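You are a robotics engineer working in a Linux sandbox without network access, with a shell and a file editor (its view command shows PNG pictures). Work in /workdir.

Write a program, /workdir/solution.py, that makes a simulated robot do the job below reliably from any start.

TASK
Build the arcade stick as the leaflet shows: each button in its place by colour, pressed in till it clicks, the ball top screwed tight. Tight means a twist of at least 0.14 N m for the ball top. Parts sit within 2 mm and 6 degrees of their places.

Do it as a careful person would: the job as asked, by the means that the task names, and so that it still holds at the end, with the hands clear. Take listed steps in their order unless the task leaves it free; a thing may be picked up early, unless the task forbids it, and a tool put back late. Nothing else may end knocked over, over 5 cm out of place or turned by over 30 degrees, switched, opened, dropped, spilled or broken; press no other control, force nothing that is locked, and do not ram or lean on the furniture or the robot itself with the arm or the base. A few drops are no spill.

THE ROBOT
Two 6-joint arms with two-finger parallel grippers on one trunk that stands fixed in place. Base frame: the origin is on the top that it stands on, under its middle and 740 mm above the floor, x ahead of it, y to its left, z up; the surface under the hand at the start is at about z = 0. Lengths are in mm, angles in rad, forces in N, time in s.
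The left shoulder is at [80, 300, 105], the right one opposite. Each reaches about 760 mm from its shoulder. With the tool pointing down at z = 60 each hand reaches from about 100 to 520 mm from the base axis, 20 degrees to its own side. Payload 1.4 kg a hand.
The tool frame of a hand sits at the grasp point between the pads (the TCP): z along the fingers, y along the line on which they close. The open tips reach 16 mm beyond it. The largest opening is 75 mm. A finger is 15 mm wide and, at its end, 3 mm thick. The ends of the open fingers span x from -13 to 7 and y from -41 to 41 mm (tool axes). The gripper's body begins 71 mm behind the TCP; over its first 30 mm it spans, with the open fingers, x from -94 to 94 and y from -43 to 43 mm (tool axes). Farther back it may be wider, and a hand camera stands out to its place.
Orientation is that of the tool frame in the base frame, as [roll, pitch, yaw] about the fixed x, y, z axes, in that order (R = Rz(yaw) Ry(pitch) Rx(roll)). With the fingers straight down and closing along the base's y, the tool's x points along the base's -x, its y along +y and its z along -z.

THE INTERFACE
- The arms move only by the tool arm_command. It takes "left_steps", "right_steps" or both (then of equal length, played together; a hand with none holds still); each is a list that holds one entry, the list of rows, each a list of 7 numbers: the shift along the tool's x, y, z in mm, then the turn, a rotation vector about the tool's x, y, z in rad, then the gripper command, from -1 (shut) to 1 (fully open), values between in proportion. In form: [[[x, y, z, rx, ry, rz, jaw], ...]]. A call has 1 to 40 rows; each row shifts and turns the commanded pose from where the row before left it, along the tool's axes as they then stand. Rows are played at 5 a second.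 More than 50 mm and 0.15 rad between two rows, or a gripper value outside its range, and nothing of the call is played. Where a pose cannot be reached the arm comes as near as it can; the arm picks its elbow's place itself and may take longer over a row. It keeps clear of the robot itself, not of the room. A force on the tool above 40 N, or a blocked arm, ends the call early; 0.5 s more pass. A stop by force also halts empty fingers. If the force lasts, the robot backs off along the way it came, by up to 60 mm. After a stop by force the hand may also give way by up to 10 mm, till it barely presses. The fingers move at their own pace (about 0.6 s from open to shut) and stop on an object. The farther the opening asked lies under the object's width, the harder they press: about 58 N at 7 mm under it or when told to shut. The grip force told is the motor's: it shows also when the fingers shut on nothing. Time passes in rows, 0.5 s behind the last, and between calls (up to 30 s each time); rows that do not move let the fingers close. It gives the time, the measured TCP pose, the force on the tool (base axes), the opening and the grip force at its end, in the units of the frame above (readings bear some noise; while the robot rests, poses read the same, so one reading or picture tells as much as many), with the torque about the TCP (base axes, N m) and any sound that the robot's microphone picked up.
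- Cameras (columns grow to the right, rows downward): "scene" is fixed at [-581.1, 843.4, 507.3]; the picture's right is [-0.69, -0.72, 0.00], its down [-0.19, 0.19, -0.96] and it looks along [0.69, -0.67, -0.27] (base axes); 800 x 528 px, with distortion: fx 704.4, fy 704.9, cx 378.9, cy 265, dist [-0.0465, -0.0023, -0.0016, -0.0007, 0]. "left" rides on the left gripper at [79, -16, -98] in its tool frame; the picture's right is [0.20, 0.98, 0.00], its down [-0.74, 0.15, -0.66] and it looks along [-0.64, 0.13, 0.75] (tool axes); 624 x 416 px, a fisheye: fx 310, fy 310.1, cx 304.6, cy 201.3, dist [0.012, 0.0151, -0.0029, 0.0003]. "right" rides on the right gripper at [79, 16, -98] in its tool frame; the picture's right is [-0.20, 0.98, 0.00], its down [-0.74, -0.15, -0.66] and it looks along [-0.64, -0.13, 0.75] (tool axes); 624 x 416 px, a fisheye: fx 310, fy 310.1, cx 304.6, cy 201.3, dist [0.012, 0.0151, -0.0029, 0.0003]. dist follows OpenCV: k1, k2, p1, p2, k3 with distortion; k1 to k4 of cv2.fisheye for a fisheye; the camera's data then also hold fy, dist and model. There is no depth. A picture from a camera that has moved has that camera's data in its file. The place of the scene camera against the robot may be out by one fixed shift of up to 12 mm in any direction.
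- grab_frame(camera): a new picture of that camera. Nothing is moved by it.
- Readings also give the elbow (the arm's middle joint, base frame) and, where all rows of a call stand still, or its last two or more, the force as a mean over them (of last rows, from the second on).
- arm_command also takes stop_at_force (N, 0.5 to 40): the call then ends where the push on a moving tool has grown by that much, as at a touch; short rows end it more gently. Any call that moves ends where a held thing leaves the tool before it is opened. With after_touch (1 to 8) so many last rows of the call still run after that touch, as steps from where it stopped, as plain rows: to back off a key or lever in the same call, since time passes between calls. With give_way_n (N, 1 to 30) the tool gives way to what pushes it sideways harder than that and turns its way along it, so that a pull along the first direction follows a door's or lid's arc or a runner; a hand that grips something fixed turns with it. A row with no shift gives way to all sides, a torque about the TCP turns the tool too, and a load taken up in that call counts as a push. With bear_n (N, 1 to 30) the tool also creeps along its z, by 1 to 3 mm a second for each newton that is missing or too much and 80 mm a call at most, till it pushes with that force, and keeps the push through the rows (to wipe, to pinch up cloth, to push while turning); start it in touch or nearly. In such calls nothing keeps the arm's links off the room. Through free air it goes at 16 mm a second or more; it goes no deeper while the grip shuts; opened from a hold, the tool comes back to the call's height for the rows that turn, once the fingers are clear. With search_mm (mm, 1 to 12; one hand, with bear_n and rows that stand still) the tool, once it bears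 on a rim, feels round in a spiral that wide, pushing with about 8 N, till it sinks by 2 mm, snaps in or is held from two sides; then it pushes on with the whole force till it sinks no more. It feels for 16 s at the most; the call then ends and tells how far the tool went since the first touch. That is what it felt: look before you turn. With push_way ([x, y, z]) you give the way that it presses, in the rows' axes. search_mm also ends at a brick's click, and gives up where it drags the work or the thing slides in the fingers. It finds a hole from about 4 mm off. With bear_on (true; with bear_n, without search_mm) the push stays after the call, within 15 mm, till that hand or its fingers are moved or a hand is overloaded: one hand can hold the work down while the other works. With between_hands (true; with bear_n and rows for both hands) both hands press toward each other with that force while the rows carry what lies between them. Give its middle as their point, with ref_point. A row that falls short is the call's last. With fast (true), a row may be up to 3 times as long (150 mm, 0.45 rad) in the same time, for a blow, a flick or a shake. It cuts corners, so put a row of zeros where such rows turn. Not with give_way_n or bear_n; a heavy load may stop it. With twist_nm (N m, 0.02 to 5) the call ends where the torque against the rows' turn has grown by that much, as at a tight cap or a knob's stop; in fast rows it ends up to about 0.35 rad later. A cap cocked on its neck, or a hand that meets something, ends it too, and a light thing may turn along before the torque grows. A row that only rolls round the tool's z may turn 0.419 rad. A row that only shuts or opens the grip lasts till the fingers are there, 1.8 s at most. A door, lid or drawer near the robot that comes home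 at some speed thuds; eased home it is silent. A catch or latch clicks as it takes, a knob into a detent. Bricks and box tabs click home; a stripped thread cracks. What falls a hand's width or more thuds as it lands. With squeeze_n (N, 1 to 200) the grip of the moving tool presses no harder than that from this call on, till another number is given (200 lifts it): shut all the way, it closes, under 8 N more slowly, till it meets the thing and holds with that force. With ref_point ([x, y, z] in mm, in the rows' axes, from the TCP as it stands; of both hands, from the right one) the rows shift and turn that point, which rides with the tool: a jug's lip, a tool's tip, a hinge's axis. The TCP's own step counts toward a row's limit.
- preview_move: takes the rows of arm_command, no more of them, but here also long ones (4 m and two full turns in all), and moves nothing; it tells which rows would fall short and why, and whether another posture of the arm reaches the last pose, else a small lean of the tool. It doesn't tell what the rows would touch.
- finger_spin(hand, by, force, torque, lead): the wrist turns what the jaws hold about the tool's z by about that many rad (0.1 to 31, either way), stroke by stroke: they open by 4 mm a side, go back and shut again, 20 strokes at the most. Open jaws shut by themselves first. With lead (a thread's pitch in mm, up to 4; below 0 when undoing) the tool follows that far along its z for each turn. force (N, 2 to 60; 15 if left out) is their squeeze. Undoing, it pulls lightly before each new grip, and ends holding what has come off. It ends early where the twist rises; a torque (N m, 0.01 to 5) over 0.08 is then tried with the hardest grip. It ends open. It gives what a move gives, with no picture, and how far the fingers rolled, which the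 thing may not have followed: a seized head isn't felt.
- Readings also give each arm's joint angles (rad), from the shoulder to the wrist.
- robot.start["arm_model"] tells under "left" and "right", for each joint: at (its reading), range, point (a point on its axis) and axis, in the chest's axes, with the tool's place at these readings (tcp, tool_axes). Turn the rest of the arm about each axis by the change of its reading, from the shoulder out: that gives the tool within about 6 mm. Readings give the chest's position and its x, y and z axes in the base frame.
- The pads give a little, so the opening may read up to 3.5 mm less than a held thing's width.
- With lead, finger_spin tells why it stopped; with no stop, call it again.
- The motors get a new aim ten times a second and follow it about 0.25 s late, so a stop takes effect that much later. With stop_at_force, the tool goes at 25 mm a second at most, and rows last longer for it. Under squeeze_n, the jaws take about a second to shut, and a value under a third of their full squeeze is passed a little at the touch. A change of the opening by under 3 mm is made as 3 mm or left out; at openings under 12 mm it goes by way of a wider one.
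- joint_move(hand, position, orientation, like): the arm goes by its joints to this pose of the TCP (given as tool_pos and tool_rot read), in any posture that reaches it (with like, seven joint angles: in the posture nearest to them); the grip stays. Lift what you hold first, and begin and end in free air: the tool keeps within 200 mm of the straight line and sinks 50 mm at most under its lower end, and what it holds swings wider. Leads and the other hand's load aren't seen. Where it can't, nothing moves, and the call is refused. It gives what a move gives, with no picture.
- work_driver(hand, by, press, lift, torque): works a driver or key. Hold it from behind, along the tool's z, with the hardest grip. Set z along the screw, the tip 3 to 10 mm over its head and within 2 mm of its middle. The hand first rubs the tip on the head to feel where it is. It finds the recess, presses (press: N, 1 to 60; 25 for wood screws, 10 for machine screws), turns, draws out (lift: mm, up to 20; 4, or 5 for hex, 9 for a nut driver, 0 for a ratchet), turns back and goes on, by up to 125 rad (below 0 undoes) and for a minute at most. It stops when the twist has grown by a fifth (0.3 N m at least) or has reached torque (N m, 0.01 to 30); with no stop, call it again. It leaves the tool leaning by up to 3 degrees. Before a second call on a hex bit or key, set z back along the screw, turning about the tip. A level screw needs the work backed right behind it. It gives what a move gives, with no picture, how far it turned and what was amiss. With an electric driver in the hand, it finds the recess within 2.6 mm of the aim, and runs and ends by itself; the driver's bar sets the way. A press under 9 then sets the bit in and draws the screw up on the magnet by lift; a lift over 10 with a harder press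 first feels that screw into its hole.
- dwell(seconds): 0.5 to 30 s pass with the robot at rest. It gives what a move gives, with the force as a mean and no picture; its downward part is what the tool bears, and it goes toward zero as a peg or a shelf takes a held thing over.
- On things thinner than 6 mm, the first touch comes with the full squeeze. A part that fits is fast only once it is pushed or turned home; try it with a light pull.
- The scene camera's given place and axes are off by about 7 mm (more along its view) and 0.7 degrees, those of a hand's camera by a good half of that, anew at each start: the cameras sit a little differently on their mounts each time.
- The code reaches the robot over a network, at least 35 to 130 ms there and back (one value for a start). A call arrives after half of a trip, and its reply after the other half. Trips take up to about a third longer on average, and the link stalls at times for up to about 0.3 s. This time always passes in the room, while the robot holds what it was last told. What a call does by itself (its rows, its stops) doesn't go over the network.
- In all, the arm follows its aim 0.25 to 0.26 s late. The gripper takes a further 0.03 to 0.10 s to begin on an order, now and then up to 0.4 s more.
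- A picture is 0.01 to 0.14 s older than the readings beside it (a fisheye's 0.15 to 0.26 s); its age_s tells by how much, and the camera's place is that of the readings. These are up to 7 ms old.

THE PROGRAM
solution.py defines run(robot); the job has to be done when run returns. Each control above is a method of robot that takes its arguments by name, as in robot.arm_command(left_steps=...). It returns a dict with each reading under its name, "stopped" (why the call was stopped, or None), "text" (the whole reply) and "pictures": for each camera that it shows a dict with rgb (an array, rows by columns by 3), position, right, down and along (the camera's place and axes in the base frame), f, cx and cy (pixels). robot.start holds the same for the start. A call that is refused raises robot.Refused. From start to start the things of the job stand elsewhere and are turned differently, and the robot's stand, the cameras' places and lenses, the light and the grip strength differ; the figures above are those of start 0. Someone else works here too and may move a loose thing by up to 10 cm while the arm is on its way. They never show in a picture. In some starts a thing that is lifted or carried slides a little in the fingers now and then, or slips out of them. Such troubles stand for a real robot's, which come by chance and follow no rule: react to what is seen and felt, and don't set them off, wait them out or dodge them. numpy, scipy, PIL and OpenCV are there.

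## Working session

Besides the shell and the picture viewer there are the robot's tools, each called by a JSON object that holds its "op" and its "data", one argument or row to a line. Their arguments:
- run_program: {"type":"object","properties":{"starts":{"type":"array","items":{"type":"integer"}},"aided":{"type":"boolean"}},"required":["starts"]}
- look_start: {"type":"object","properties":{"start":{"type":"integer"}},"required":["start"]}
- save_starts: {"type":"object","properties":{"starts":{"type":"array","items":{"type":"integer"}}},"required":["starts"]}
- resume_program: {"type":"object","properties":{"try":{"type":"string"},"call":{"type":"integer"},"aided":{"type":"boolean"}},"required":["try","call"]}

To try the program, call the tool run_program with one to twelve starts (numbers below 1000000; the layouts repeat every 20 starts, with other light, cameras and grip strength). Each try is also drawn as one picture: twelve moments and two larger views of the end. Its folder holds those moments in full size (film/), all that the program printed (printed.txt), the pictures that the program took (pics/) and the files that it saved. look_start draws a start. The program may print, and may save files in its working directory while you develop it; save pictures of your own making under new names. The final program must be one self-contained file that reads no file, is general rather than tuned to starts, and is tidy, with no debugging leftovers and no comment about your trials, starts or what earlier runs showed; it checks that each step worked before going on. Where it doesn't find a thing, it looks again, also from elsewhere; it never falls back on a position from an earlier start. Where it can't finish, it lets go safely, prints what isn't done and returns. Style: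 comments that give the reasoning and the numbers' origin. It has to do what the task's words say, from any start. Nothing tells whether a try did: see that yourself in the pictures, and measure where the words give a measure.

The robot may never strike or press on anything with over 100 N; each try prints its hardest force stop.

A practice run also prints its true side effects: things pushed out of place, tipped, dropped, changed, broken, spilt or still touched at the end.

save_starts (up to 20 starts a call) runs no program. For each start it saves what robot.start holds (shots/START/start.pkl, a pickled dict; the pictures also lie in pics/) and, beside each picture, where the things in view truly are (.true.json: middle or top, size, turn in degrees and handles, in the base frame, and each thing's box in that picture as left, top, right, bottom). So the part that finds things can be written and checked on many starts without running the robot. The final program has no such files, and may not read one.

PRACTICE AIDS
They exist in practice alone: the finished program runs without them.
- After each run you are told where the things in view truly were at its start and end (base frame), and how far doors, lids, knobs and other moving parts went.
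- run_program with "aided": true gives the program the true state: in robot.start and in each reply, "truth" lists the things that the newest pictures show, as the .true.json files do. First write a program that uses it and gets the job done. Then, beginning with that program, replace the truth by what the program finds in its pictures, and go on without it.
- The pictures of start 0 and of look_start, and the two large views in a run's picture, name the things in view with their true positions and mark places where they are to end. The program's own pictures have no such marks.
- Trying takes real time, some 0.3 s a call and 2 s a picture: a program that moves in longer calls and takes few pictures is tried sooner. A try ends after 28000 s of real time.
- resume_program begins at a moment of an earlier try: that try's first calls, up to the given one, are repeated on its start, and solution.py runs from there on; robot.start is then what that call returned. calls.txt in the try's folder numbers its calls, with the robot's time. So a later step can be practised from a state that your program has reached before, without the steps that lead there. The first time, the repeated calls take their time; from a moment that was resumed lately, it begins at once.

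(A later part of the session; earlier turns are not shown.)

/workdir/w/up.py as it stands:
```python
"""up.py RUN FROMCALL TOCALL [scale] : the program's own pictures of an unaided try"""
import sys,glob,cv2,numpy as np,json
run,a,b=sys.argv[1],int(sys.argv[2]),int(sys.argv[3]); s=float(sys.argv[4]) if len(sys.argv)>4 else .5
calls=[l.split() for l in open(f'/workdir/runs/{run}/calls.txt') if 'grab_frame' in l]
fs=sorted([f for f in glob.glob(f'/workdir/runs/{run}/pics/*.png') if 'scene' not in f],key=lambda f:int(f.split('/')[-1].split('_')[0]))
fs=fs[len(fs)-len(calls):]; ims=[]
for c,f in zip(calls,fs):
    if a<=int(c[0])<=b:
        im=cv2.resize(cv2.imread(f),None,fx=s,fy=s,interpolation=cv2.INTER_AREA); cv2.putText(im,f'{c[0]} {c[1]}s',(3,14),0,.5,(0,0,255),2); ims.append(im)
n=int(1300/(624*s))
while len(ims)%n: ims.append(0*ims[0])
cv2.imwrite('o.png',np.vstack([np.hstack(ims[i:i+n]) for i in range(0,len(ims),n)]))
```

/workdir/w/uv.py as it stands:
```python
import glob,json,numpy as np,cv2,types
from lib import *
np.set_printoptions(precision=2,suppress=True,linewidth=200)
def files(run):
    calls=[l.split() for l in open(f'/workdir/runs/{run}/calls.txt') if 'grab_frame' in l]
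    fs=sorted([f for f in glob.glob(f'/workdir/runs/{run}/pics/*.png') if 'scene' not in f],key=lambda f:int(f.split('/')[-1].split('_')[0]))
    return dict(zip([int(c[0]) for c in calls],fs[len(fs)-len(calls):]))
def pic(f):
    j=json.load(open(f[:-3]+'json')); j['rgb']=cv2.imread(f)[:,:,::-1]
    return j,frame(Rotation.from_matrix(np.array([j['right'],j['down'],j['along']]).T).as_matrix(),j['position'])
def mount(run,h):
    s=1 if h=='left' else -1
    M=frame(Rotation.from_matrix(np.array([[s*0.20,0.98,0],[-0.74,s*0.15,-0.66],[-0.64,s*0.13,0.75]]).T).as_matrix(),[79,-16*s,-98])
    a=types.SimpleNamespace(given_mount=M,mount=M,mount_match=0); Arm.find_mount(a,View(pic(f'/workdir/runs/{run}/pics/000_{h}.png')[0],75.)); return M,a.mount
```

View /workdir/w/o2.png

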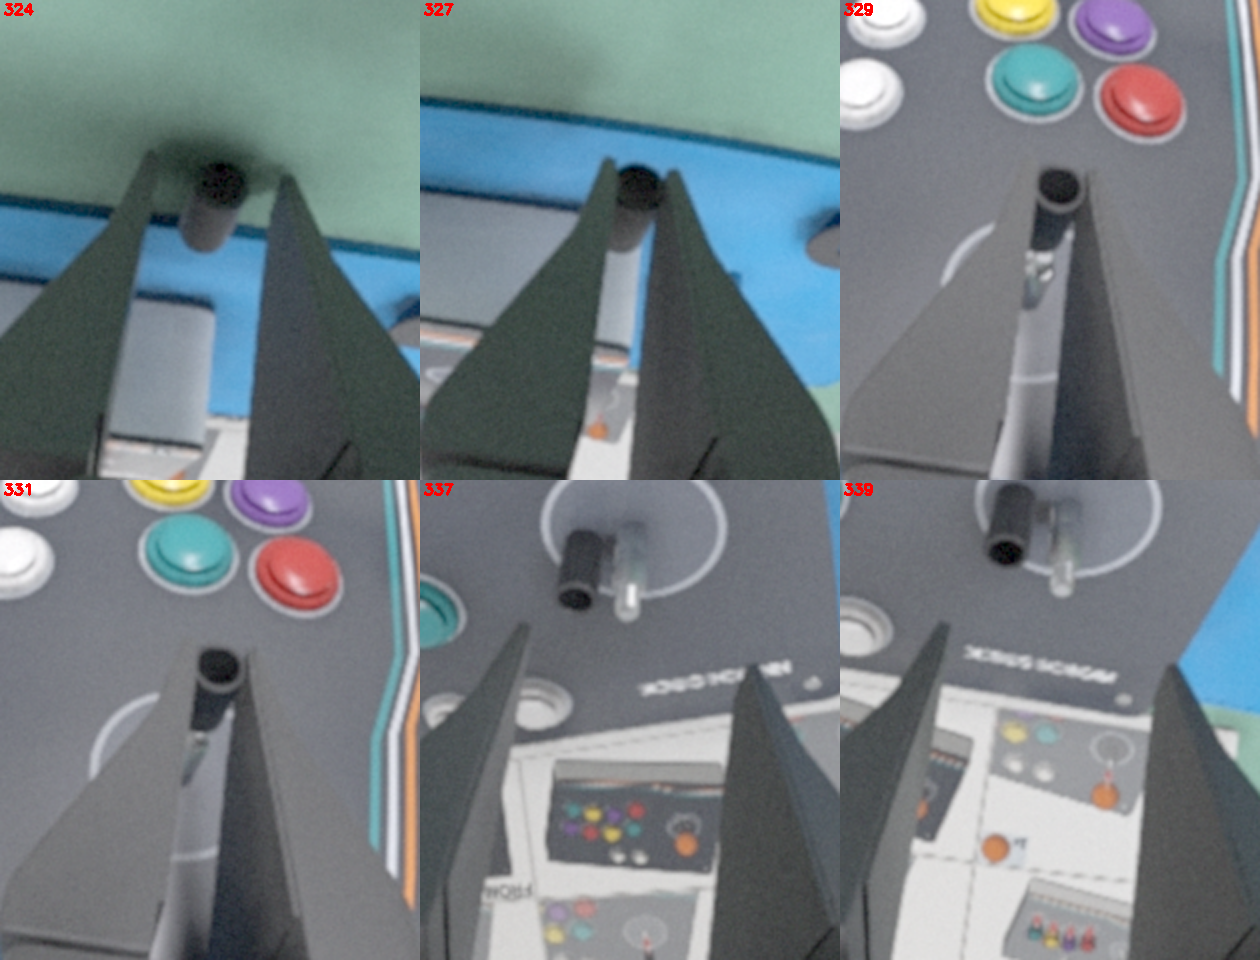

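{"op": "run_program", "data": {
  "starts": [61240,133781,208462,297123,344952,419673,526834,637415,754297,818738,876559,943027]
}}

```text
start 61240: the program ran to its end; ended at 940 s after 566 calls; force stops 0; side effects: none; picture: runs/032_start61240/film.png
truly, at the start (base frame, mm): shaft sleeve middle [196.0, 156.0, 6.0], turned 91.0 degrees; dust washer middle [245.0, 206.0, 12.0], turned -90.0 degrees; teal button middle [497.0, 108.0, 19.0], turned -38.0 degrees; yellow button middle [379.0, -302.0, 20.0], turned 8.0 degrees; red button middle [320.0, 256.0, 20.0], turned 73.0 degrees; purple button middle [305.0, -204.0, 20.0], turned -90.0 degrees; red button middle [451.0, -229.0, 20.0], turned -147.0 degrees; purple button middle [488.0, 242.0, 20.0], turned 60.0 degrees; yellow button middle [240.0, -348.0, 18.0], turned -6.0 degrees; teal button middle [403.0, 187.0, 20.0], turned 64.0 degrees; small white button middle [388.0, 244.0, 20.0], turned -18.0 degrees; small white button middle [547.0, -372.0, 16.0], turned -42.0 degrees; ball top middle [370.0, -204.0, 21.0], turned -90.0 degrees; microfibre cloth middle [335.0, 462.0, 15.0], its own corners [[419.0, 430.0, 9.0], [357.0, 485.0, 1.0], [215.0, 510.0, 1.0], [357.0, 359.0, 1.0]], 26% lying open; arcade stick case middle [350.0, -14.0, 48.0], turned -90.0 degrees; arcade kit mat middle [350.0, -14.0, 7.0], turned -90.0 degrees
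truly, at the end (base frame, mm): shaft sleeve middle [347.0, 74.0, 69.0], turned -127.0 degrees; dust washer middle [347.0, 74.0, 57.0], turned -113.0 degrees; teal button middle [319.0, -121.0, 48.0], turned -81.0 degrees; yellow button middle [367.0, -47.0, 48.0], turned 53.0 degrees; red button middle [367.0, -84.0, 48.0], turned 43.0 degrees; purple button middle [326.0, -47.0, 48.0], turned -120.0 degrees; red button middle [313.0, -10.0, 48.0], turned -117.0 degrees; purple button middle [360.0, -121.0, 48.0], turned 15.0 degrees; yellow button middle [326.0, -84.0, 48.0], turned 100.0 degrees; teal button middle [354.0, -10.0, 48.0], turned 35.0 degrees; small white button middle [416.0, 8.0, 48.0], turned -63.0 degrees; small white button middle [416.0, -30.0, 48.0], turned 2.0 degrees; ball top middle [347.0, 74.0, 99.0], turned -148.0 degrees; microfibre cloth middle [335.0, 462.0, 15.0], its own corners [[419.0, 430.0, 9.0], [357.0, 485.0, 1.0], [215.0, 510.0, 1.0], [357.0, 359.0, 1.0]], 26% lying open; arcade stick case middle [350.0, -14.0, 48.0], turned -90.0 degrees; arcade kit mat middle [350.0, -14.0, 7.0], turned -90.0 degrees
The arcade stick is built.

start 133781: the program ran to its end; ended at 887 s after 531 calls; force stops 0; side effects: none; picture: runs/032_start133781/film.png
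truly, at the start (base frame, mm): shaft sleeve middle [386.0, 276.0, 17.0], turned -178.0 degrees; dust washer middle [245.0, 206.0, 12.0], turned -90.0 degrees; teal button middle [430.0, 176.0, 20.0], turned -90.0 degrees; yellow button middle [390.0, -298.0, 20.0], turned 45.0 degrees; red button middle [276.0, 310.0, 19.0], turned 74.0 degrees; purple button middle [305.0, -204.0, 20.0], turned -90.0 degrees; red button middle [483.0, -193.0, 20.0], turned -102.0 degrees; purple button middle [484.0, 312.0, 19.0], turned -74.0 degrees; yellow button middle [289.0, -273.0, 20.0], turned -135.0 degrees; teal button middle [363.0, 185.0, 20.0], turned 14.0 degrees; small white button middle [403.0, 240.0, 20.0], turned -20.0 degrees; small white button middle [530.0, -286.0, 16.0], turned 120.0 degrees; ball top middle [370.0, -204.0, 21.0], turned -90.0 degrees; microfibre cloth middle [335.0, 462.0, 15.0], its own corners [[419.0, 430.0, 9.0], [357.0, 485.0, 1.0], [215.0, 510.0, 1.0], [357.0, 359.0, 1.0]], 26% lying open; arcade stick case middle [350.0, -14.0, 48.0], turned -90.0 degrees; arcade kit mat middle [350.0, -14.0, 7.0], turned -90.0 degrees
truly, at the end (base frame, mm): shaft sleeve middle [346.0, 74.0, 69.0], turned 142.0 degrees; dust washer middle [346.0, 74.0, 57.0], turned -62.0 degrees; teal button middle [319.0, -121.0, 48.0], turned -135.0 degrees; yellow button middle [367.0, -47.0, 48.0], turned 90.0 degrees; red button middle [367.0, -84.0, 48.0], turned -45.0 degrees; purple button middle [326.0, -47.0, 48.0], turned -119.0 degrees; red button middle [313.0, -10.0, 48.0], turned -87.0 degrees; purple button middle [360.0, -121.0, 48.0], turned 151.0 degrees; yellow button middle [326.0, -84.0, 48.0], turned -90.0 degrees; teal button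 middle [354.0, -10.0, 48.0], turned -16.0 degrees; small white button middle [416.0, 8.0, 48.0], turned -35.0 degrees; small white button middle [416.0, -30.0, 48.0], turned 151.0 degrees; ball top middle [346.0, 74.0, 99.0], turned -135.0 degrees; microfibre cloth middle [335.0, 462.0, 15.0], its own corners [[419.0, 430.0, 9.0], [357.0, 485.0, 1.0], [215.0, 510.0, 1.0], [357.0, 359.0, 1.0]], 26% lying open; arcade stick case middle [350.0, -14.0, 48.0], turned -90.0 degrees
The arcade stick is built.

start 208462: the program ran to its end; ended at 955 s after 617 calls; force stops 0; side effects: none; picture: runs/032_start208462/film.png
truly, at the start (base frame, mm): shaft sleeve middle [390.0, 286.0, 17.0], turned -42.0 degrees; dust washer middle [245.0, 206.0, 12.0], turned -90.0 degrees; teal button middle [476.0, 186.0, 20.0], turned 40.0 degrees; yellow button middle [357.0, -311.0, 20.0], turned -76.0 degrees; red button middle [304.0, 314.0, 18.0], turned 28.0 degrees; purple button middle [313.0, -204.0, 20.0], turned -94.0 degrees; red button middle [428.0, -222.0, 20.0], turned -112.0 degrees; purple button middle [486.0, 274.0, 20.0], turned -99.0 degrees; yellow button middle [228.0, -301.0, 20.0], turned -146.0 degrees; teal button middle [345.0, 187.0, 20.0], turned 47.0 degrees; small white button middle [370.0, 241.0, 20.0], turned -90.0 degrees; small white button middle [447.0, -292.0, 20.0], turned 114.0 degrees; ball top middle [370.0, -204.0, 21.0], turned -90.0 degrees; microfibre cloth middle [335.0, 462.0, 15.0], its own corners [[419.0, 430.0, 9.0], [357.0, 485.0, 1.0], [215.0, 510.0, 1.0], [357.0, 359.0, 1.0]], 26% lying open; arcade stick case middle [350.0, -14.0, 48.0], turned -90.0 degrees; arcade kit mat middle [350.0,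 -14.0, 7.0], turned -90.0 degrees
truly, at the end (base frame, mm): shaft sleeve middle [346.0, 74.0, 69.0], turned -92.0 degrees; dust washer middle [346.0, 74.0, 57.0], turned -122.0 degrees; teal button middle [354.0, -10.0, 48.0], turned 11.0 degrees; yellow button middle [367.0, -47.0, 48.0], turned -30.0 degrees; red button middle [367.0, -84.0, 48.0], turned -91.0 degrees; purple button middle [360.0, -121.0, 48.0], turned -78.0 degrees; red button middle [313.0, -10.0, 48.0], turned -82.0 degrees; purple button middle [326.0, -47.0, 48.0], turned -143.0 degrees; yellow button middle [326.0, -84.0, 48.0], turned -71.0 degrees; teal button middle [319.0, -121.0, 48.0], turned 1.0 degrees; small white button middle [416.0, 8.0, 48.0], turned -120.0 degrees; small white button middle [416.0, -30.0, 48.0], turned 145.0 degrees; ball top middle [346.0, 74.0, 99.0], turned -60.0 degrees; microfibre cloth middle [335.0, 462.0, 15.0], its own corners [[419.0, 430.0, 9.0], [357.0, 485.0, 1.0], [215.0, 510.0, 1.0], [357.0, 359.0, 1.0]], 26% lying open; arcade stick case middle [350.0, -14.0, 48.0], turned -90.0 degrees
The arcade stick is built.

start 297123: the program ran to its end; ended at 894 s after 536 calls; force stops 0; side effects: none; picture: runs/032_start297123/film.png
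truly, at the start (base frame, mm): shaft sleeve middle [268.0, 123.0, 17.0], turned -63.0 degrees; dust washer middle [195.0, 156.0, 12.0], turned -90.0 degrees; teal button middle [415.0, 122.0, 20.0], turned 44.0 degrees; yellow button middle [320.0, -319.0, 20.0], turned -90.0 degrees; red button middle [257.0, 273.0, 16.0], turned -3.0 degrees; purple button middle [152.0, -222.0, 18.0], turned -131.0 degrees; red button middle [385.0, -254.0, 20.0], turned -90.0 degrees; purple button middle [427.0, 189.0, 20.0], turned -28.0 degrees; yellow button middle [226.0, -331.0, 20.0], turned -57.0 degrees; teal button middle [315.0, 126.0, 20.0], turned -90.0 degrees; small white button middle [329.0, 210.0, 20.0], turned -23.0 degrees; small white button middle [396.0, -327.0, 20.0], turned 16.0 degrees; ball top middle [320.0, -254.0, 21.0], turned -90.0 degrees; microfibre cloth middle [285.0, 412.0, 15.0], its own corners [[369.0, 380.0, 9.0], [307.0, 435.0, 1.0], [165.0, 460.0, 1.0], [307.0, 309.0, 1.0]], 26% lying open; arcade stick case middle [300.0, -64.0, 48.0], turned -90.0 degrees; arcade stick leaflet middle [562.0, -69.0, 133.0], turned -90.0 degrees
truly, at the end (base frame, mm): shaft sleeve middle [297.0, 24.0, 69.0], turned -97.0 degrees; dust washer middle [297.0, 24.0, 57.0], turned -60.0 degrees; teal button middle [269.0, -171.0, 48.0], turned 15.0 degrees; yellow button middle [317.0, -97.0, 48.0], turned -60.0 degrees; red button middle [263.0, -60.0, 48.0], turned 12.0 degrees; purple button middle [276.0, -97.0, 48.0], turned 3.0 degrees; red button middle [317.0, -134.0, 48.0], turned -75.0 degrees; purple button middle [310.0, -171.0, 48.0], turned -73.0 degrees; yellow button middle [276.0, -134.0, 48.0], turned 19.0 degrees; teal button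 middle [304.0, -60.0, 48.0], turned -136.0 degrees; small white button middle [366.0, -42.0, 48.0], turned -53.0 degrees; small white button middle [366.0, -80.0, 48.0], turned 46.0 degrees; ball top middle [296.0, 24.0, 99.0], turned 14.0 degrees; microfibre cloth middle [285.0, 412.0, 15.0], its own corners [[369.0, 380.0, 9.0], [307.0, 435.0, 1.0], [165.0, 460.0, 1.0], [307.0, 309.0, 1.0]], 26% lying open; arcade stick case middle [300.0, -64.0, 48.0], turned -90.0 degrees; arcade kit mat middle [300.0, -64.0, 7.0], turned -90.0 degrees
The arcade stick is built.

start 344952: the program ran to its end; ended at 862 s after 530 calls; force stops 0; side effects: none; picture: runs/032_start344952/film.png
truly, at the start (base frame, mm): shaft sleeve middle [478.0, 337.0, 17.0], turned 137.0 degrees; dust washer middle [245.0, 306.0, 12.0], turned -90.0 degrees; teal button middle [477.0, 284.0, 20.0], turned 167.0 degrees; yellow button middle [375.0, -219.0, 20.0], turned -16.0 degrees; red button middle [308.0, 303.0, 20.0], turned -45.0 degrees; purple button middle [320.0, -146.0, 20.0], turned -104.0 degrees; red button middle [435.0, -104.0, 20.0], turned -90.0 degrees; purple button middle [426.0, 396.0, 20.0], turned -42.0 degrees; yellow button middle [271.0, -200.0, 20.0], turned 143.0 degrees; teal button middle [365.0, 276.0, 20.0], turned -90.0 degrees; small white button middle [370.0, 359.0, 20.0], turned 108.0 degrees; small white button middle [516.0, -148.0, 16.0], turned -101.0 degrees; ball top middle [370.0, -104.0, 21.0], turned -90.0 degrees; arcade stick case middle [350.0, 86.0, 48.0], turned -90.0 degrees; arcade kit mat middle [350.0, 86.0, 7.0], turned -90.0 degrees; arcade stick leaflet middle [615.0, 119.0, 133.0], turned -89.0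 degrees
truly, at the end (base frame, mm): shaft sleeve middle [347.0, 174.0, 69.0], turned 75.0 degrees; dust washer middle [347.0, 174.0, 57.0], turned -105.0 degrees; teal button middle [354.0, 90.0, 48.0], turned -180.0 degrees; yellow button middle [367.0, 53.0, 48.0], turned 14.0 degrees; red button middle [313.0, 90.0, 48.0], turned -120.0 degrees; purple button middle [360.0, -21.0, 48.0], turned -89.0 degrees; red button middle [367.0, 16.0, 48.0], turned -60.0 degrees; purple button middle [326.0, 53.0, 48.0], turned -104.0 degrees; yellow button middle [326.0, 16.0, 48.0], turned 159.0 degrees; teal button middle [319.0, -21.0, 48.0], turned -120.0 degrees; small white button middle [416.0, 108.0, 48.0], turned 60.0 degrees; small white button middle [416.0, 70.0, 48.0], turned -55.0 degrees; ball top middle [346.0, 174.0, 99.0], turned -60.0 degrees; microfibre cloth middle [335.0, 562.0, 15.0], its own corners [[419.0, 530.0, 9.0], [357.0, 585.0, 1.0], [215.0, 610.0, 1.0], [357.0, 459.0, 1.0]], 26% lying open; arcade stick case middle [350.0, 86.0, 48.0], turned -90.0 degrees; arcade kit mat middle [350.0, 86.0, 7.0], turned -90.0 degrees
The arcade stick is built.

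start 419673: the program ran to its end; ended at 876 s after 545 calls; force stops 0; side effects: none; picture: runs/032_start419673/film.png
truly, at the start (base frame, mm): shaft sleeve middle [324.0, 203.0, 17.0], turned 26.0 degrees; dust washer middle [245.0, 256.0, 12.0], turned -90.0 degrees; teal button middle [430.0, 226.0, 20.0], turned -90.0 degrees; yellow button middle [370.0, -219.0, 20.0], turned -90.0 degrees; red button middle [261.0, 331.0, 20.0], turned 11.0 degrees; purple button middle [305.0, -154.0, 20.0], turned -90.0 degrees; red button middle [435.0, -154.0, 20.0], turned -90.0 degrees; purple button middle [468.0, 304.0, 20.0], turned -100.0 degrees; yellow button middle [249.0, -248.0, 20.0], turned -90.0 degrees; teal button middle [365.0, 226.0, 20.0], turned -90.0 degrees; small white button middle [370.0, 320.0, 20.0], turned -17.0 degrees; small white button middle [421.0, -248.0, 20.0], turned 87.0 degrees; ball top middle [370.0, -154.0, 21.0], turned -90.0 degrees; microfibre cloth middle [335.0, 512.0, 15.0], its own corners [[419.0, 480.0, 9.0], [357.0, 535.0, 1.0], [215.0, 560.0, 1.0], [357.0, 409.0, 1.0]], 26% lying open; arcade stick case middle [350.0, 36.0, 48.0], turned -90.0 degrees; arcade kit mat middle [350.0, 36.0, 7.0], turned -90.0 degrees
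truly, at the end (base frame, mm): shaft sleeve middle [347.0, 124.0, 69.0], turned 83.0 degrees; dust washer middle [347.0, 124.0, 57.0], turned -120.0 degrees; teal button middle [354.0, 40.0, 48.0], turned -119.0 degrees; yellow button middle [367.0, 3.0, 48.0], turned -60.0 degrees; red button middle [313.0, 40.0, 48.0], turned -64.0 degrees; purple button middle [326.0, 3.0, 48.0], turned -120.0 degrees; red button middle [367.0, -34.0, 48.0], turned -60.0 degrees; purple button middle [360.0, -71.0, 48.0], turned -145.0 degrees; yellow button middle [326.0, -34.0, 48.0], turned -45.0 degrees; teal button middle [319.0, -71.0, 48.0], turned -150.0 degrees; small white button middle [416.0, 20.0, 48.0], turned -62.0 degrees; small white button middle [416.0, 58.0, 48.0], turned 133.0 degrees; ball top middle [346.0, 124.0, 99.0], turned -90.0 degrees; microfibre cloth middle [335.0, 512.0, 15.0], its own corners [[419.0, 480.0, 9.0], [357.0, 535.0, 1.0], [215.0, 560.0, 1.0], [357.0, 409.0, 1.0]], 26% lying open; arcade stick case middle [350.0, 36.0, 48.0], turned -90.0 degrees; arcade kit mat middle [350.0, 36.0, 7.0], turned -90.0 degrees
The arcade stick is built.

start 526834: the program ran to its end; ended at 1816 s after 869 calls; force stops 0; side effects: none; picture: runs/032_start526834/film.png
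truly, at the start (base frame, mm): shaft sleeve middle [144.0, 235.0, 6.0], turned 85.0 degrees; dust washer middle [195.0, 206.0, 12.0], turned -90.0 degrees; teal button middle [446.0, 197.0, 19.0], turned -97.0 degrees; yellow button middle [313.0, -285.0, 20.0], turned 43.0 degrees; red button middle [272.0, 251.0, 20.0], turned 56.0 degrees; purple button middle [257.0, -221.0, 20.0], turned 71.0 degrees; red button middle [430.0, -157.0, 20.0], turned -121.0 degrees; purple button middle [434.0, 288.0, 20.0], turned 162.0 degrees; yellow button middle [222.0, -311.0, 20.0], turned -64.0 degrees; teal button middle [325.0, 205.0, 20.0], turned 5.0 degrees; small white button middle [347.0, 304.0, 20.0], turned -153.0 degrees; small white button middle [431.0, -314.0, 20.0], turned 47.0 degrees; ball top middle [320.0, -204.0, 21.0], turned -90.0 degrees; microfibre cloth middle [285.0, 462.0, 15.0], its own corners [[369.0, 430.0, 9.0], [307.0, 485.0, 1.0], [165.0, 510.0, 1.0], [307.0, 359.0, 1.0]], 26% lying open; arcade stick case middle [300.0, -14.0, 48.0], turned -90.0 degrees; arcade kit mat middle [300.0, -14.0, 7.0], turned -90.0 degrees
truly, at the end (base frame, mm): shaft sleeve middle [296.0, 74.0, 69.0], turned -106.0 degrees; dust washer middle [297.0, 74.0, 57.0], turned -135.0 degrees; teal button middle [305.0, -10.0, 48.0], turned -158.0 degrees; yellow button middle [277.0, -84.0, 48.0], turned 88.0 degrees; red button middle [318.0, -84.0, 48.0], turned 10.0 degrees; purple button middle [277.0, -47.0, 48.0], turned 102.0 degrees; red button middle [264.0, -10.0, 48.0], turned -31.0 degrees; purple button middle [311.0, -121.0, 48.0], turned 102.0 degrees; yellow button middle [318.0, -47.0, 48.0], turned 26.0 degrees; teal button middle [270.0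, -121.0, 48.0], turned -58.0 degrees; small white button middle [367.0, -30.0, 48.0], turned 162.0 degrees; small white button middle [367.0, 8.0, 48.0], turned 92.0 degrees; ball top middle [297.0, 74.0, 99.0], turned -120.0 degrees; microfibre cloth middle [285.0, 462.0, 15.0], its own corners [[369.0, 430.0, 9.0], [307.0, 485.0, 1.0], [165.0, 510.0, 1.0], [307.0, 359.0, 1.0]], 26% lying open; arcade stick case middle [301.0, -14.0, 48.0], turned -90.0 degrees; arcade kit mat middle [300.0, -14.0, 7.0], turned -90.0 degrees
teal button: it is not seen in its place; trying again
teal button: the jaws stand at 27 mm; trying again
teal button: the jaws stand at 0 mm; trying again
teal button: the hand rests on something; trying again
teal button: the hand rests on something; trying again
teal button: the hand rests on something; trying again
teal button: the hand rests on something; trying again
teal button: the hand rests on something; trying again
teal button: the jaws stand at 0 mm; trying again
teal button: the hand rests on something; trying again
The arcade stick is built.

start 637415: the program ran to its end; ended at 971 s after 569 calls; force stops 0; side effects: none; picture: runs/032_start637415/film.png
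truly, at the start (base frame, mm): shaft sleeve middle [274.0, 277.0, 17.0], turned 73.0 degrees; dust washer middle [195.0, 306.0, 12.0], turned -90.0 degrees; teal button middle [380.0, 276.0, 20.0], turned -90.0 degrees; yellow button middle [335.0, -170.0, 20.0], turned -128.0 degrees; red button middle [185.0, 359.0, 20.0], turned -29.0 degrees; purple button middle [171.0, -41.0, 20.0], turned -86.0 degrees; red button middle [408.0, -106.0, 20.0], turned 0.0 degrees; purple button middle [410.0, 380.0, 20.0], turned -26.0 degrees; yellow button middle [234.0, -202.0, 20.0], turned -173.0 degrees; teal button middle [315.0, 276.0, 20.0], turned -90.0 degrees; small white button middle [320.0, 341.0, 20.0], turned -90.0 degrees; small white button middle [350.0, -229.0, 20.0], turned -169.0 degrees; ball top middle [320.0, -104.0, 21.0], turned -90.0 degrees; arcade stick case middle [300.0, 86.0, 48.0], turned -90.0 degrees; arcade kit mat middle [300.0, 86.0, 7.0], turned -90.0 degrees; microfibre cloth middle [285.0, 562.0, 15.0], its own corners [[369.0, 530.0, 9.0], [307.0, 585.0, 1.0], [165.0, 610.0, 1.0], [307.0, 459.0, 1.0]], 26% lying open
truly, at the end (base frame, mm): shaft sleeve middle [297.0, 174.0, 69.0], turned 52.0 degrees; dust washer middle [297.0, 174.0, 57.0], turned -165.0 degrees; teal button middle [269.0, -21.0, 48.0], turned -135.0 degrees; yellow button middle [317.0, 53.0, 48.0], turned -98.0 degrees; red button middle [263.0, 90.0, 48.0], turned -148.0 degrees; purple button middle [310.0, -21.0, 48.0], turned 4.0 degrees; red button middle [317.0, 16.0, 48.0], turned 16.0 degrees; purple button middle [276.0, 53.0, 48.0], turned -86.0 degrees; yellow button middle [276.0, 16.0, 48.0], turned -127.0 degrees; teal button middle [304.0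, 90.0, 48.0], turned -120.0 degrees; small white button middle [366.0, 70.0, 48.0], turned -150.0 degrees; small white button middle [366.0, 108.0, 48.0], turned -123.0 degrees; ball top middle [297.0, 174.0, 99.0], turned -45.0 degrees; microfibre cloth middle [285.0, 562.0, 15.0], its own corners [[369.0, 530.0, 9.0], [307.0, 585.0, 1.0], [165.0, 610.0, 1.0], [307.0, 459.0, 1.0]], 26% lying open; arcade stick case middle [300.0, 86.0, 48.0], turned -90.0 degrees; arcade kit mat middle [300.0, 86.0, 7.0], turned -90.0 degrees
ball top: the left arm stopped: out of reach; trying again
The arcade stick is built.

start 754297: the program ran to its end; ended at 875 s after 534 calls; force stops 0; side effects: none; picture: runs/032_start754297/film.png
truly, at the start (base frame, mm): shaft sleeve middle [399.0, 339.0, 17.0], turned 31.0 degrees; dust washer middle [245.0, 256.0, 12.0], turned -90.0 degrees; teal button middle [430.0, 226.0, 20.0], turned -90.0 degrees; yellow button middle [366.0, -265.0, 20.0], turned 79.0 degrees; red button middle [303.0, 328.0, 20.0], turned 157.0 degrees; purple button middle [305.0, -154.0, 20.0], turned -90.0 degrees; red button middle [453.0, -163.0, 20.0], turned 171.0 degrees; purple button middle [477.0, 322.0, 20.0], turned 20.0 degrees; yellow button middle [274.0, -247.0, 20.0], turned 135.0 degrees; teal button middle [365.0, 226.0, 20.0], turned -90.0 degrees; small white button middle [370.0, 291.0, 20.0], turned -90.0 degrees; small white button middle [470.0, -244.0, 20.0], turned -162.0 degrees; ball top middle [370.0, -154.0, 21.0], turned -90.0 degrees; microfibre cloth middle [335.0, 512.0, 15.0], its own corners [[419.0, 480.0, 9.0], [357.0, 535.0, 1.0], [215.0, 560.0, 1.0], [357.0, 409.0, 1.0]], 26% lying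 open; arcade stick case middle [350.0, 36.0, 48.0], turned -90.0 degrees; arcade kit mat middle [350.0, 36.0, 7.0], turned -90.0 degrees
truly, at the end (base frame, mm): shaft sleeve middle [347.0, 124.0, 69.0], turned 4.0 degrees; dust washer middle [347.0, 124.0, 57.0], turned -104.0 degrees; teal button middle [319.0, -71.0, 48.0], turned -135.0 degrees; yellow button middle [367.0, 3.0, 48.0], turned 124.0 degrees; red button middle [367.0, -34.0, 48.0], turned 111.0 degrees; purple button middle [360.0, -71.0, 48.0], turned -120.0 degrees; red button middle [313.0, 40.0, 48.0], turned -144.0 degrees; purple button middle [326.0, 3.0, 48.0], turned -24.0 degrees; yellow button middle [326.0, -34.0, 48.0], turned 165.0 degrees; teal button middle [354.0, 40.0, 48.0], turned -120.0 degrees; small white button middle [416.0, 20.0, 48.0], turned -135.0 degrees; small white button middle [416.0, 58.0, 48.0], turned -133.0 degrees; ball top middle [346.0, 124.0, 99.0], turned -45.0 degrees; microfibre cloth middle [335.0, 512.0, 15.0], its own corners [[419.0, 480.0, 9.0], [357.0, 535.0, 1.0], [215.0, 560.0, 1.0], [357.0, 409.0, 1.0]], 26% lying open; arcade stick case middle [350.0, 36.0, 48.0], turned -90.0 degrees; arcade kit mat middle [350.0, 36.0, 7.0], turned -90.0 degrees
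The arcade stick is built.

start 818738: the program ran to its end; ended at 1374 s after 802 calls; force stops 0; side effects: none; picture: runs/032_start818738/film.png
truly, at the start (base frame, mm): shaft sleeve middle [437.0, 317.0, 17.0], turned 147.0 degrees; dust washer middle [245.0, 256.0, 12.0], turned -90.0 degrees; teal button middle [497.0, 187.0, 19.0], turned -80.0 degrees; yellow button middle [370.0, -219.0, 20.0], turned -90.0 degrees; red button middle [339.0, 301.0, 20.0], turned 24.0 degrees; purple button middle [205.0, -129.0, 19.0], turned -125.0 degrees; red button middle [435.0, -154.0, 20.0], turned -90.0 degrees; purple button middle [453.0, 270.0, 20.0], turned 17.0 degrees; yellow button middle [217.0, -264.0, 20.0], turned 82.0 degrees; teal button middle [365.0, 226.0, 20.0], turned -90.0 degrees; small white button middle [387.0, 292.0, 20.0], turned -3.0 degrees; small white button middle [435.0, -219.0, 20.0], turned -90.0 degrees; ball top middle [370.0, -154.0, 21.0], turned -90.0 degrees; microfibre cloth middle [335.0, 512.0, 15.0], its own corners [[419.0, 480.0, 9.0], [357.0, 535.0, 1.0], [215.0, 560.0, 1.0], [357.0, 409.0, 1.0]], 26% lying open; arcade stick case middle [350.0, 36.0, 48.0], turned -90.0 degrees; arcade kit mat middle [350.0, 36.0, 7.0], turned -90.0 degrees
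truly, at the end (base frame, mm): shaft sleeve middle [347.0, 124.0, 69.0], turned 100.0 degrees; dust washer middle [347.0, 124.0, 57.0], turned -104.0 degrees; teal button middle [319.0, -71.0, 48.0], turned -124.0 degrees; yellow button middle [367.0, 3.0, 48.0], turned -60.0 degrees; red button middle [367.0, -34.0, 48.0], turned -21.0 degrees; purple button middle [360.0, -71.0, 48.0], turned -112.0 degrees; red button middle [313.0, 40.0, 48.0], turned -44.0 degrees; purple button middle [326.0, 3.0, 48.0], turned -14.0 degrees; yellow button middle [326.0, -34.0, 48.0], turned -70.0 degrees; teal button middle [354.0, 40.0, 48.0], turned -120.0 degrees; small white button middle [416.0, 58.0, 48.0], turned -33.0 degrees; small white button middle [416.0, 20.0, 48.0], turned -60.0 degrees; ball top middle [346.0, 124.0, 99.0], turned -90.0 degrees; microfibre cloth middle [335.0, 512.0, 15.0], its own corners [[419.0, 480.0, 9.0], [357.0, 535.0, 1.0], [215.0, 560.0, 1.0], [357.0, 409.0, 1.0]], 26% lying open; arcade stick case middle [350.0, 36.0, 48.0], turned -90.0 degrees; arcade kit mat middle [350.0, 36.0, 7.0], turned -90.0 degrees
red button: it is not between the fingers; trying again
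yellow button: the right arm stopped: stopped in row 6 (right hand): the held thing left the tool; the commanded pose is now the measured one; trying again
yellow button: it does not go into its place; trying again
yellow button: it does not go into its place; trying again
The arcade stick is built.

start 876559: the program ran to its end; ended at 917 s after 540 calls; force stops 0; side effects: none; picture: runs/032_start876559/film.png
truly, at the start (base frame, mm): shaft sleeve middle [237.0, 165.0, 17.0], turned -77.0 degrees; dust washer middle [245.0, 206.0, 12.0], turned -90.0 degrees; teal button middle [430.0, 176.0, 20.0], turned -90.0 degrees; yellow button middle [370.0, -269.0, 20.0], turned -90.0 degrees; red button middle [298.0, 312.0, 19.0], turned 97.0 degrees; purple button middle [222.0, -154.0, 20.0], turned 105.0 degrees; red button middle [435.0, -204.0, 20.0], turned -90.0 degrees; purple button middle [499.0, 240.0, 18.0], turned 93.0 degrees; yellow button middle [218.0, -245.0, 20.0], turned 179.0 degrees; teal button middle [365.0, 190.0, 20.0], turned -118.0 degrees; small white button middle [383.0, 285.0, 20.0], turned 142.0 degrees; small white button middle [422.0, -308.0, 20.0], turned 152.0 degrees; ball top middle [370.0, -204.0, 21.0], turned -90.0 degrees; microfibre cloth middle [335.0, 462.0, 15.0], its own corners [[419.0, 430.0, 9.0], [357.0, 485.0, 1.0], [215.0, 510.0, 1.0], [357.0, 359.0, 1.0]], 26% lying open; arcade stick case middle [350.0, -14.0, 48.0], turned -90.0 degrees; arcade kit mat middle [350.0, -14.0, 7.0], turned -90.0 degrees
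truly, at the end (base frame, mm): shaft sleeve middle [346.0, 74.0, 69.0], turned -12.0 degrees; dust washer middle [346.0, 74.0, 57.0], turned -123.0 degrees; teal button middle [319.0, -121.0, 48.0], turned -135.0 degrees; yellow button middle [367.0, -47.0, 48.0], turned -45.0 degrees; red button middle [313.0, -10.0, 48.0], turned -22.0 degrees; purple button middle [360.0, -121.0, 48.0], turned 120.0 degrees; red button middle [367.0, -84.0, 48.0], turned -75.0 degrees; purple button middle [326.0, -47.0, 48.0], turned 47.0 degrees; yellow button middle [326.0, -84.0, 48.0], turned -121.0 degrees; teal button middle [354.0, -10.0, 48.0], turned -148.0 degrees; small white button middle [416.0, 8.0, 48.0], turned 98.0 degrees; small white button middle [416.0, -30.0, 48.0], turned -166.0 degrees; ball top middle [346.0, 74.0, 99.0], turned -60.0 degrees; microfibre cloth middle [335.0, 462.0, 15.0], its own corners [[419.0, 430.0, 9.0], [357.0, 485.0, 1.0], [215.0, 510.0, 1.0], [357.0, 359.0, 1.0]], 26% lying open; arcade stick case middle [350.0, -14.0, 48.0], turned -90.0 degrees
dust washer: held as it is, it cannot be brought to its place; trying again
The arcade stick is built.

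start 943027: the program ran to its end; ended at 910 s after 554 calls; force stops 0; side effects: none; picture: runs/032_start943027/film.png
truly, at the start (base frame, mm): shaft sleeve middle [484.0, 289.0, 17.0], turned 137.0 degrees; dust washer middle [245.0, 206.0, 12.0], turned -90.0 degrees; teal button middle [430.0, 176.0, 20.0], turned -90.0 degrees; yellow button middle [382.0, -289.0, 20.0], turned -76.0 degrees; red button middle [259.0, 274.0, 20.0], turned 136.0 degrees; purple button middle [305.0, -204.0, 20.0], turned -90.0 degrees; red button middle [474.0, -215.0, 20.0], turned -12.0 degrees; purple button middle [435.0, 241.0, 20.0], turned -90.0 degrees; yellow button middle [268.0, -345.0, 18.0], turned 109.0 degrees; teal button middle [365.0, 176.0, 20.0], turned -90.0 degrees; small white button middle [370.0, 241.0, 20.0], turned -90.0 degrees; small white button middle [472.0, -288.0, 20.0], turned 15.0 degrees; ball top middle [370.0, -204.0, 21.0], turned -90.0 degrees; microfibre cloth middle [335.0, 462.0, 15.0], its own corners [[419.0, 430.0, 9.0], [357.0, 485.0, 1.0], [215.0, 510.0, 1.0], [357.0, 359.0, 1.0]], 26% lying open; arcade stick case middle [350.0, -14.0, 48.0], turned -90.0 degrees; arcade kit mat middle [350.0, -14.0, 7.0], turned -90.0 degrees
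truly, at the end (base frame, mm): shaft sleeve middle [346.0, 74.0, 69.0], turned 90.0 degrees; dust washer middle [346.0, 75.0, 57.0], turned -112.0 degrees; teal button middle [354.0, -10.0, 48.0], turned -61.0 degrees; yellow button middle [367.0, -47.0, 48.0], turned -31.0 degrees; red button middle [367.0, -84.0, 48.0], turned 76.0 degrees; purple button middle [360.0, -121.0, 48.0], turned -134.0 degrees; red button middle [313.0, -10.0, 48.0], turned 4.0 degrees; purple button middle [326.0, -47.0, 48.0], turned -120.0 degrees; yellow button middle [326.0, -84.0, 48.0], turned -146.0 degrees; teal button middle [319.0, -121.0, 48.0], turned -135.0 degrees; small white button middle [416.0, 8.0, 48.0], turned -120.0 degrees; small white button middle [416.0, -30.0, 48.0], turned 45.0 degrees; ball top middle [346.0, 74.0, 99.0], turned -149.0 degrees; microfibre cloth middle [335.0, 462.0, 15.0], its own corners [[419.0, 430.0, 9.0], [357.0, 485.0, 1.0], [215.0, 510.0, 1.0], [357.0, 359.0, 1.0]], 26% lying open; arcade stick case middle [350.0, -14.0, 48.0], turned -90.0 degrees
The arcade stick is built.
```

```bash
cd /workdir; cmp solution.py /tmp/solution_030.py && echo same; ls runs/032_start526834/film
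```

```text
same
00_0s.png
01_40s.png
02_106s.png
03_164s.png
04_236s.png
05_379s.png
06_569s.png
07_921s.png
08_1077s.png
09_1261s.png
10_1556s.png
11_1816s.png
```

View /workdir/runs/032_start526834/film.png

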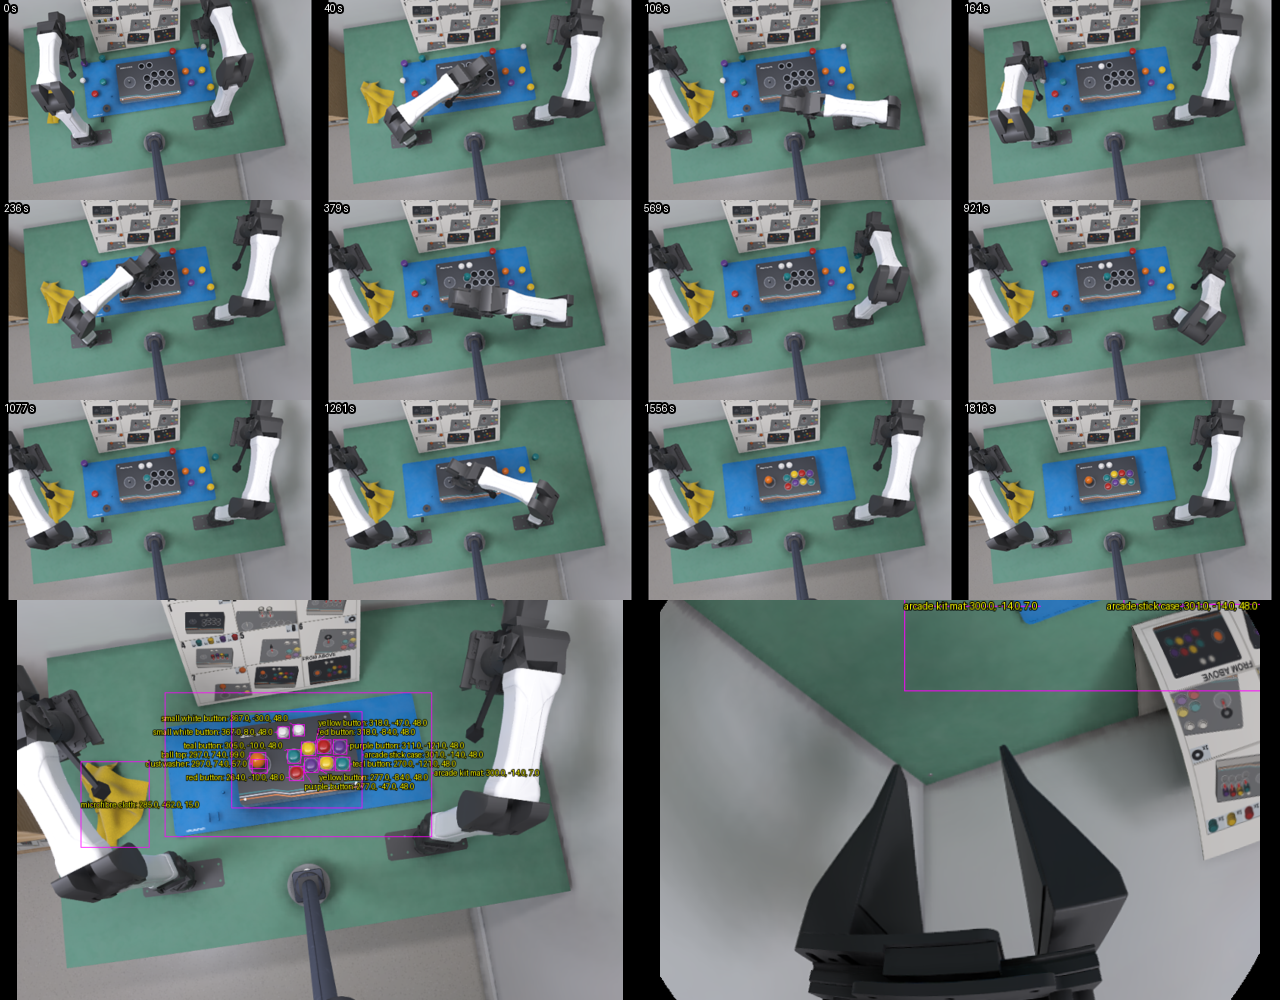

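```bash
cd /workdir/w; awk '$2>195 && $2<460 && $4=="grab_frame"{printf "%s:%s ",$1,$2}' ../runs/032_start526834/calls.txt; python3 up.py 032_start526834 128 215 0.33
```

```text
118:202.4 120:207.0 122:211.6 126:216.2 129:219.6 131:224.4 133:226.8 135:229.2 138:232.8 142:238.6 144:242.8 147:249.5 149:251.3 151:253.2 153:255.0 155:256.9 157:258.9 159:265.0 161:271.1 164:282.0 166:287.2 168:294.5 170:302.7 172:311.7 174:315.5 178:320.4 185:333.9 187:335.8 189:337.6 191:339.4 193:341.2 195:343.2 197:349.3 199:353.4 201:359.2 203:364.4 205:367.1 209:371.4 215:383.0 217:384.8 219:386.6 221:388.5 223:390.3 225:392.3 227:398.3 229:404.3 231:412.2 233:421.4 236:434.2 238:438.7 242:443.0 245:446.3 
```

View /workdir/w/o.png

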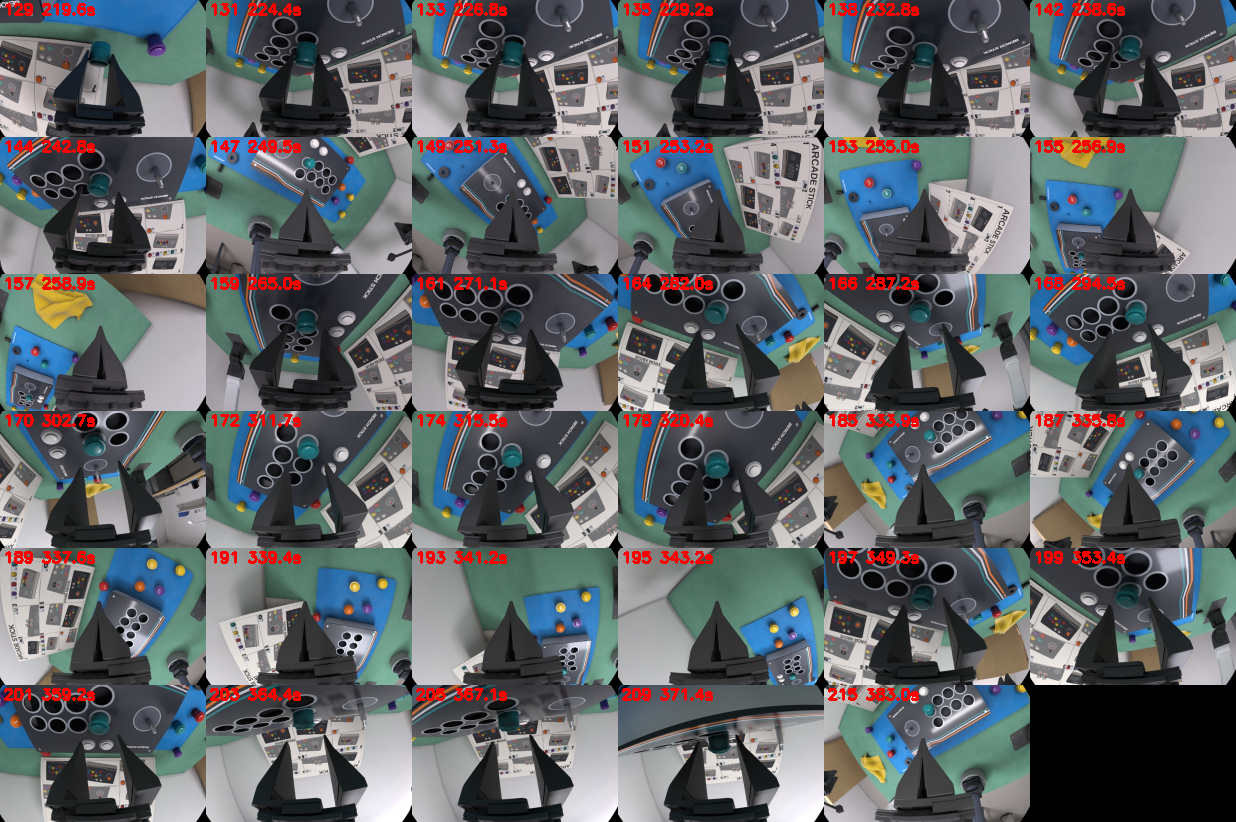

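```bash
cd /workdir/w; cat > uz.py <<'E'
"""uz.py RUN x0 y0 x1 y1 zoom calls..."""
import sys
from uv import *
d=files(sys.argv[1]); x0,y0,x1,y1=map(int,sys.argv[2:6]); z=float(sys.argv[6]); ims=[]
for c in map(int,sys.argv[7:]):
    im=cv2.imread(d[c]); im=np.uint8(255*(im/255.)**0.7)[y0:y1,x0:x1]; im=cv2.resize(im,None,fx=z,fy=z,interpolation=cv2.INTER_CUBIC); cv2.putText(im,str(c),(3,14),0,.5,(0,0,255),2); ims.append(im)
n=min(len(ims),int(1300/ims[0].shape[1]))
while len(ims)%n: ims.append(0*ims[0])
cv2.imwrite('o2.png',np.vstack([np.hstack(ims[i:i+n]) for i in range(0,len(ims),n)]))
E
python3 uz.py 032_start526834 225 80 385 250 2 126 129 135 138 142 144 159 161 178 203 205 209; sed -n 134,141p ../runs/032_start526834/calls.txt
```

```text
134 229.1 s arm_command
135 229.2 s grab_frame
136 231.2 s arm_command
137 232.7 s arm_command
138 232.8 s grab_frame
139 235.1 s arm_command
140 236.3 s arm_command
141 238.5 s arm_command
```

View /workdir/w/o2.png

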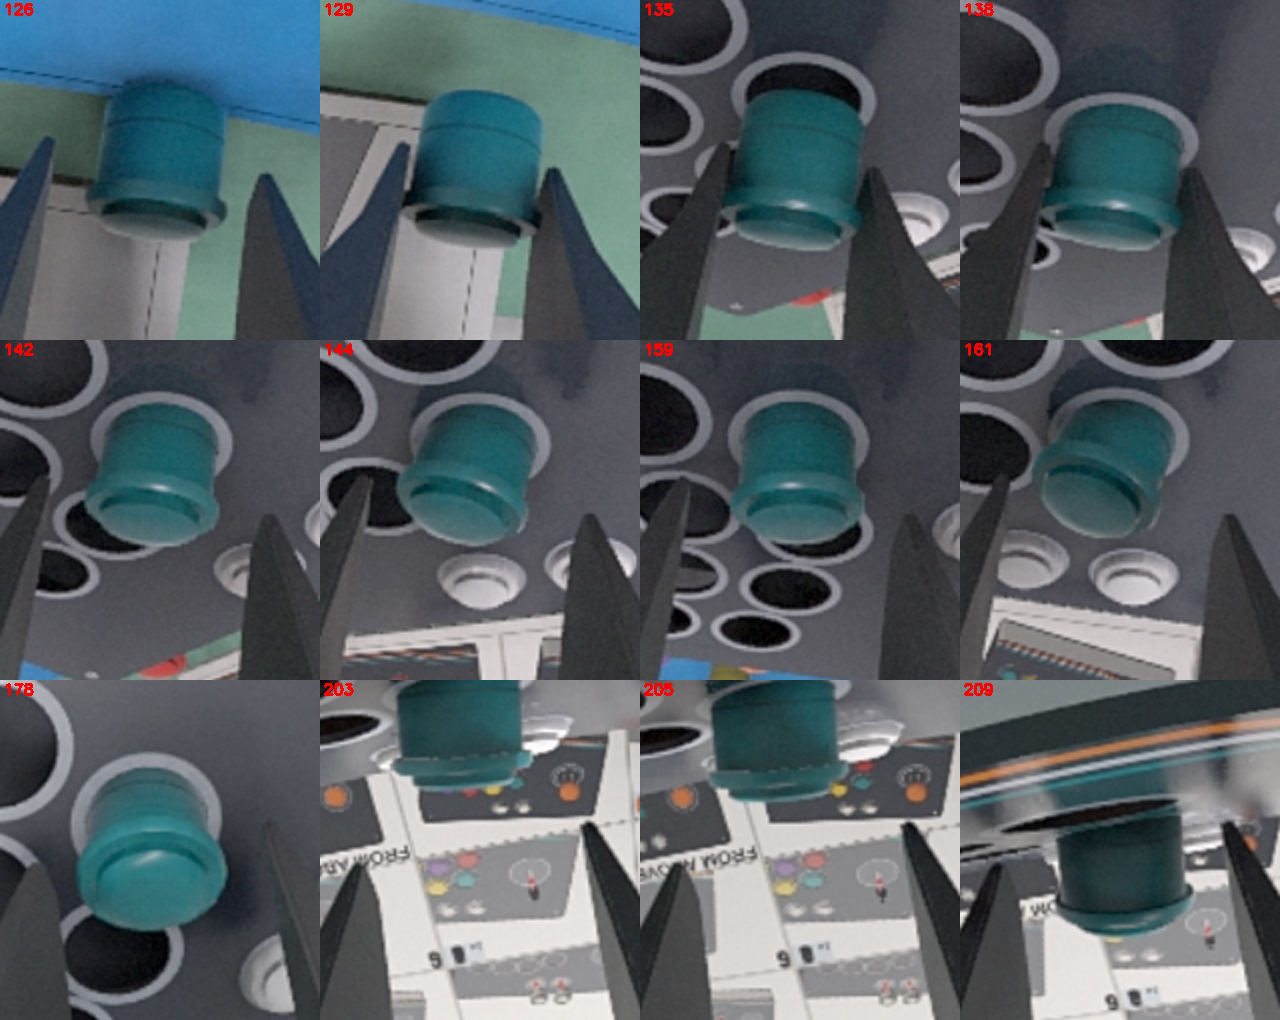

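```bash
cd /workdir/w; awk '$2>440 && $2<1100 && $4=="grab_frame"{printf "%s:%s ",$1,int($2)}' ../runs/032_start526834/calls.txt; python3 up.py 032_start526834 226 300 0.26; cp o.png o3.png; python3 up.py 032_start526834 395 480 0.26; python3 -c "
import cv2,numpy as np
cv2.imwrite('o.png',np.vstack([cv2.imread('o3.png'),cv2.imread('o.png')]))"
```

```text
242:443 245:446 251:490 253:497 255:506 258:519 260:522 264:527 267:531 273:573 275:581 277:590 279:596 281:600 285:604 288:608 295:661 297:669 299:675 301:681 303:684 307:688 310:691 316:740 318:747 320:752 322:760 324:763 328:767 331:771 337:817 340:824 342:832 345:840 347:847 350:857 352:860 356:864 359:867 364:887 366:891 370:895 373:898 378:925 381:934 383:936 385:938 387:940 389:941 391:943 394:956 396:963 398:966 402:970 408:982 410:984 412:985 414:987 416:989 418:991 420:998 423:1009 425:1015 429:1019 432:1022 434:1029 440:1073 443:1082 446:1092 
```

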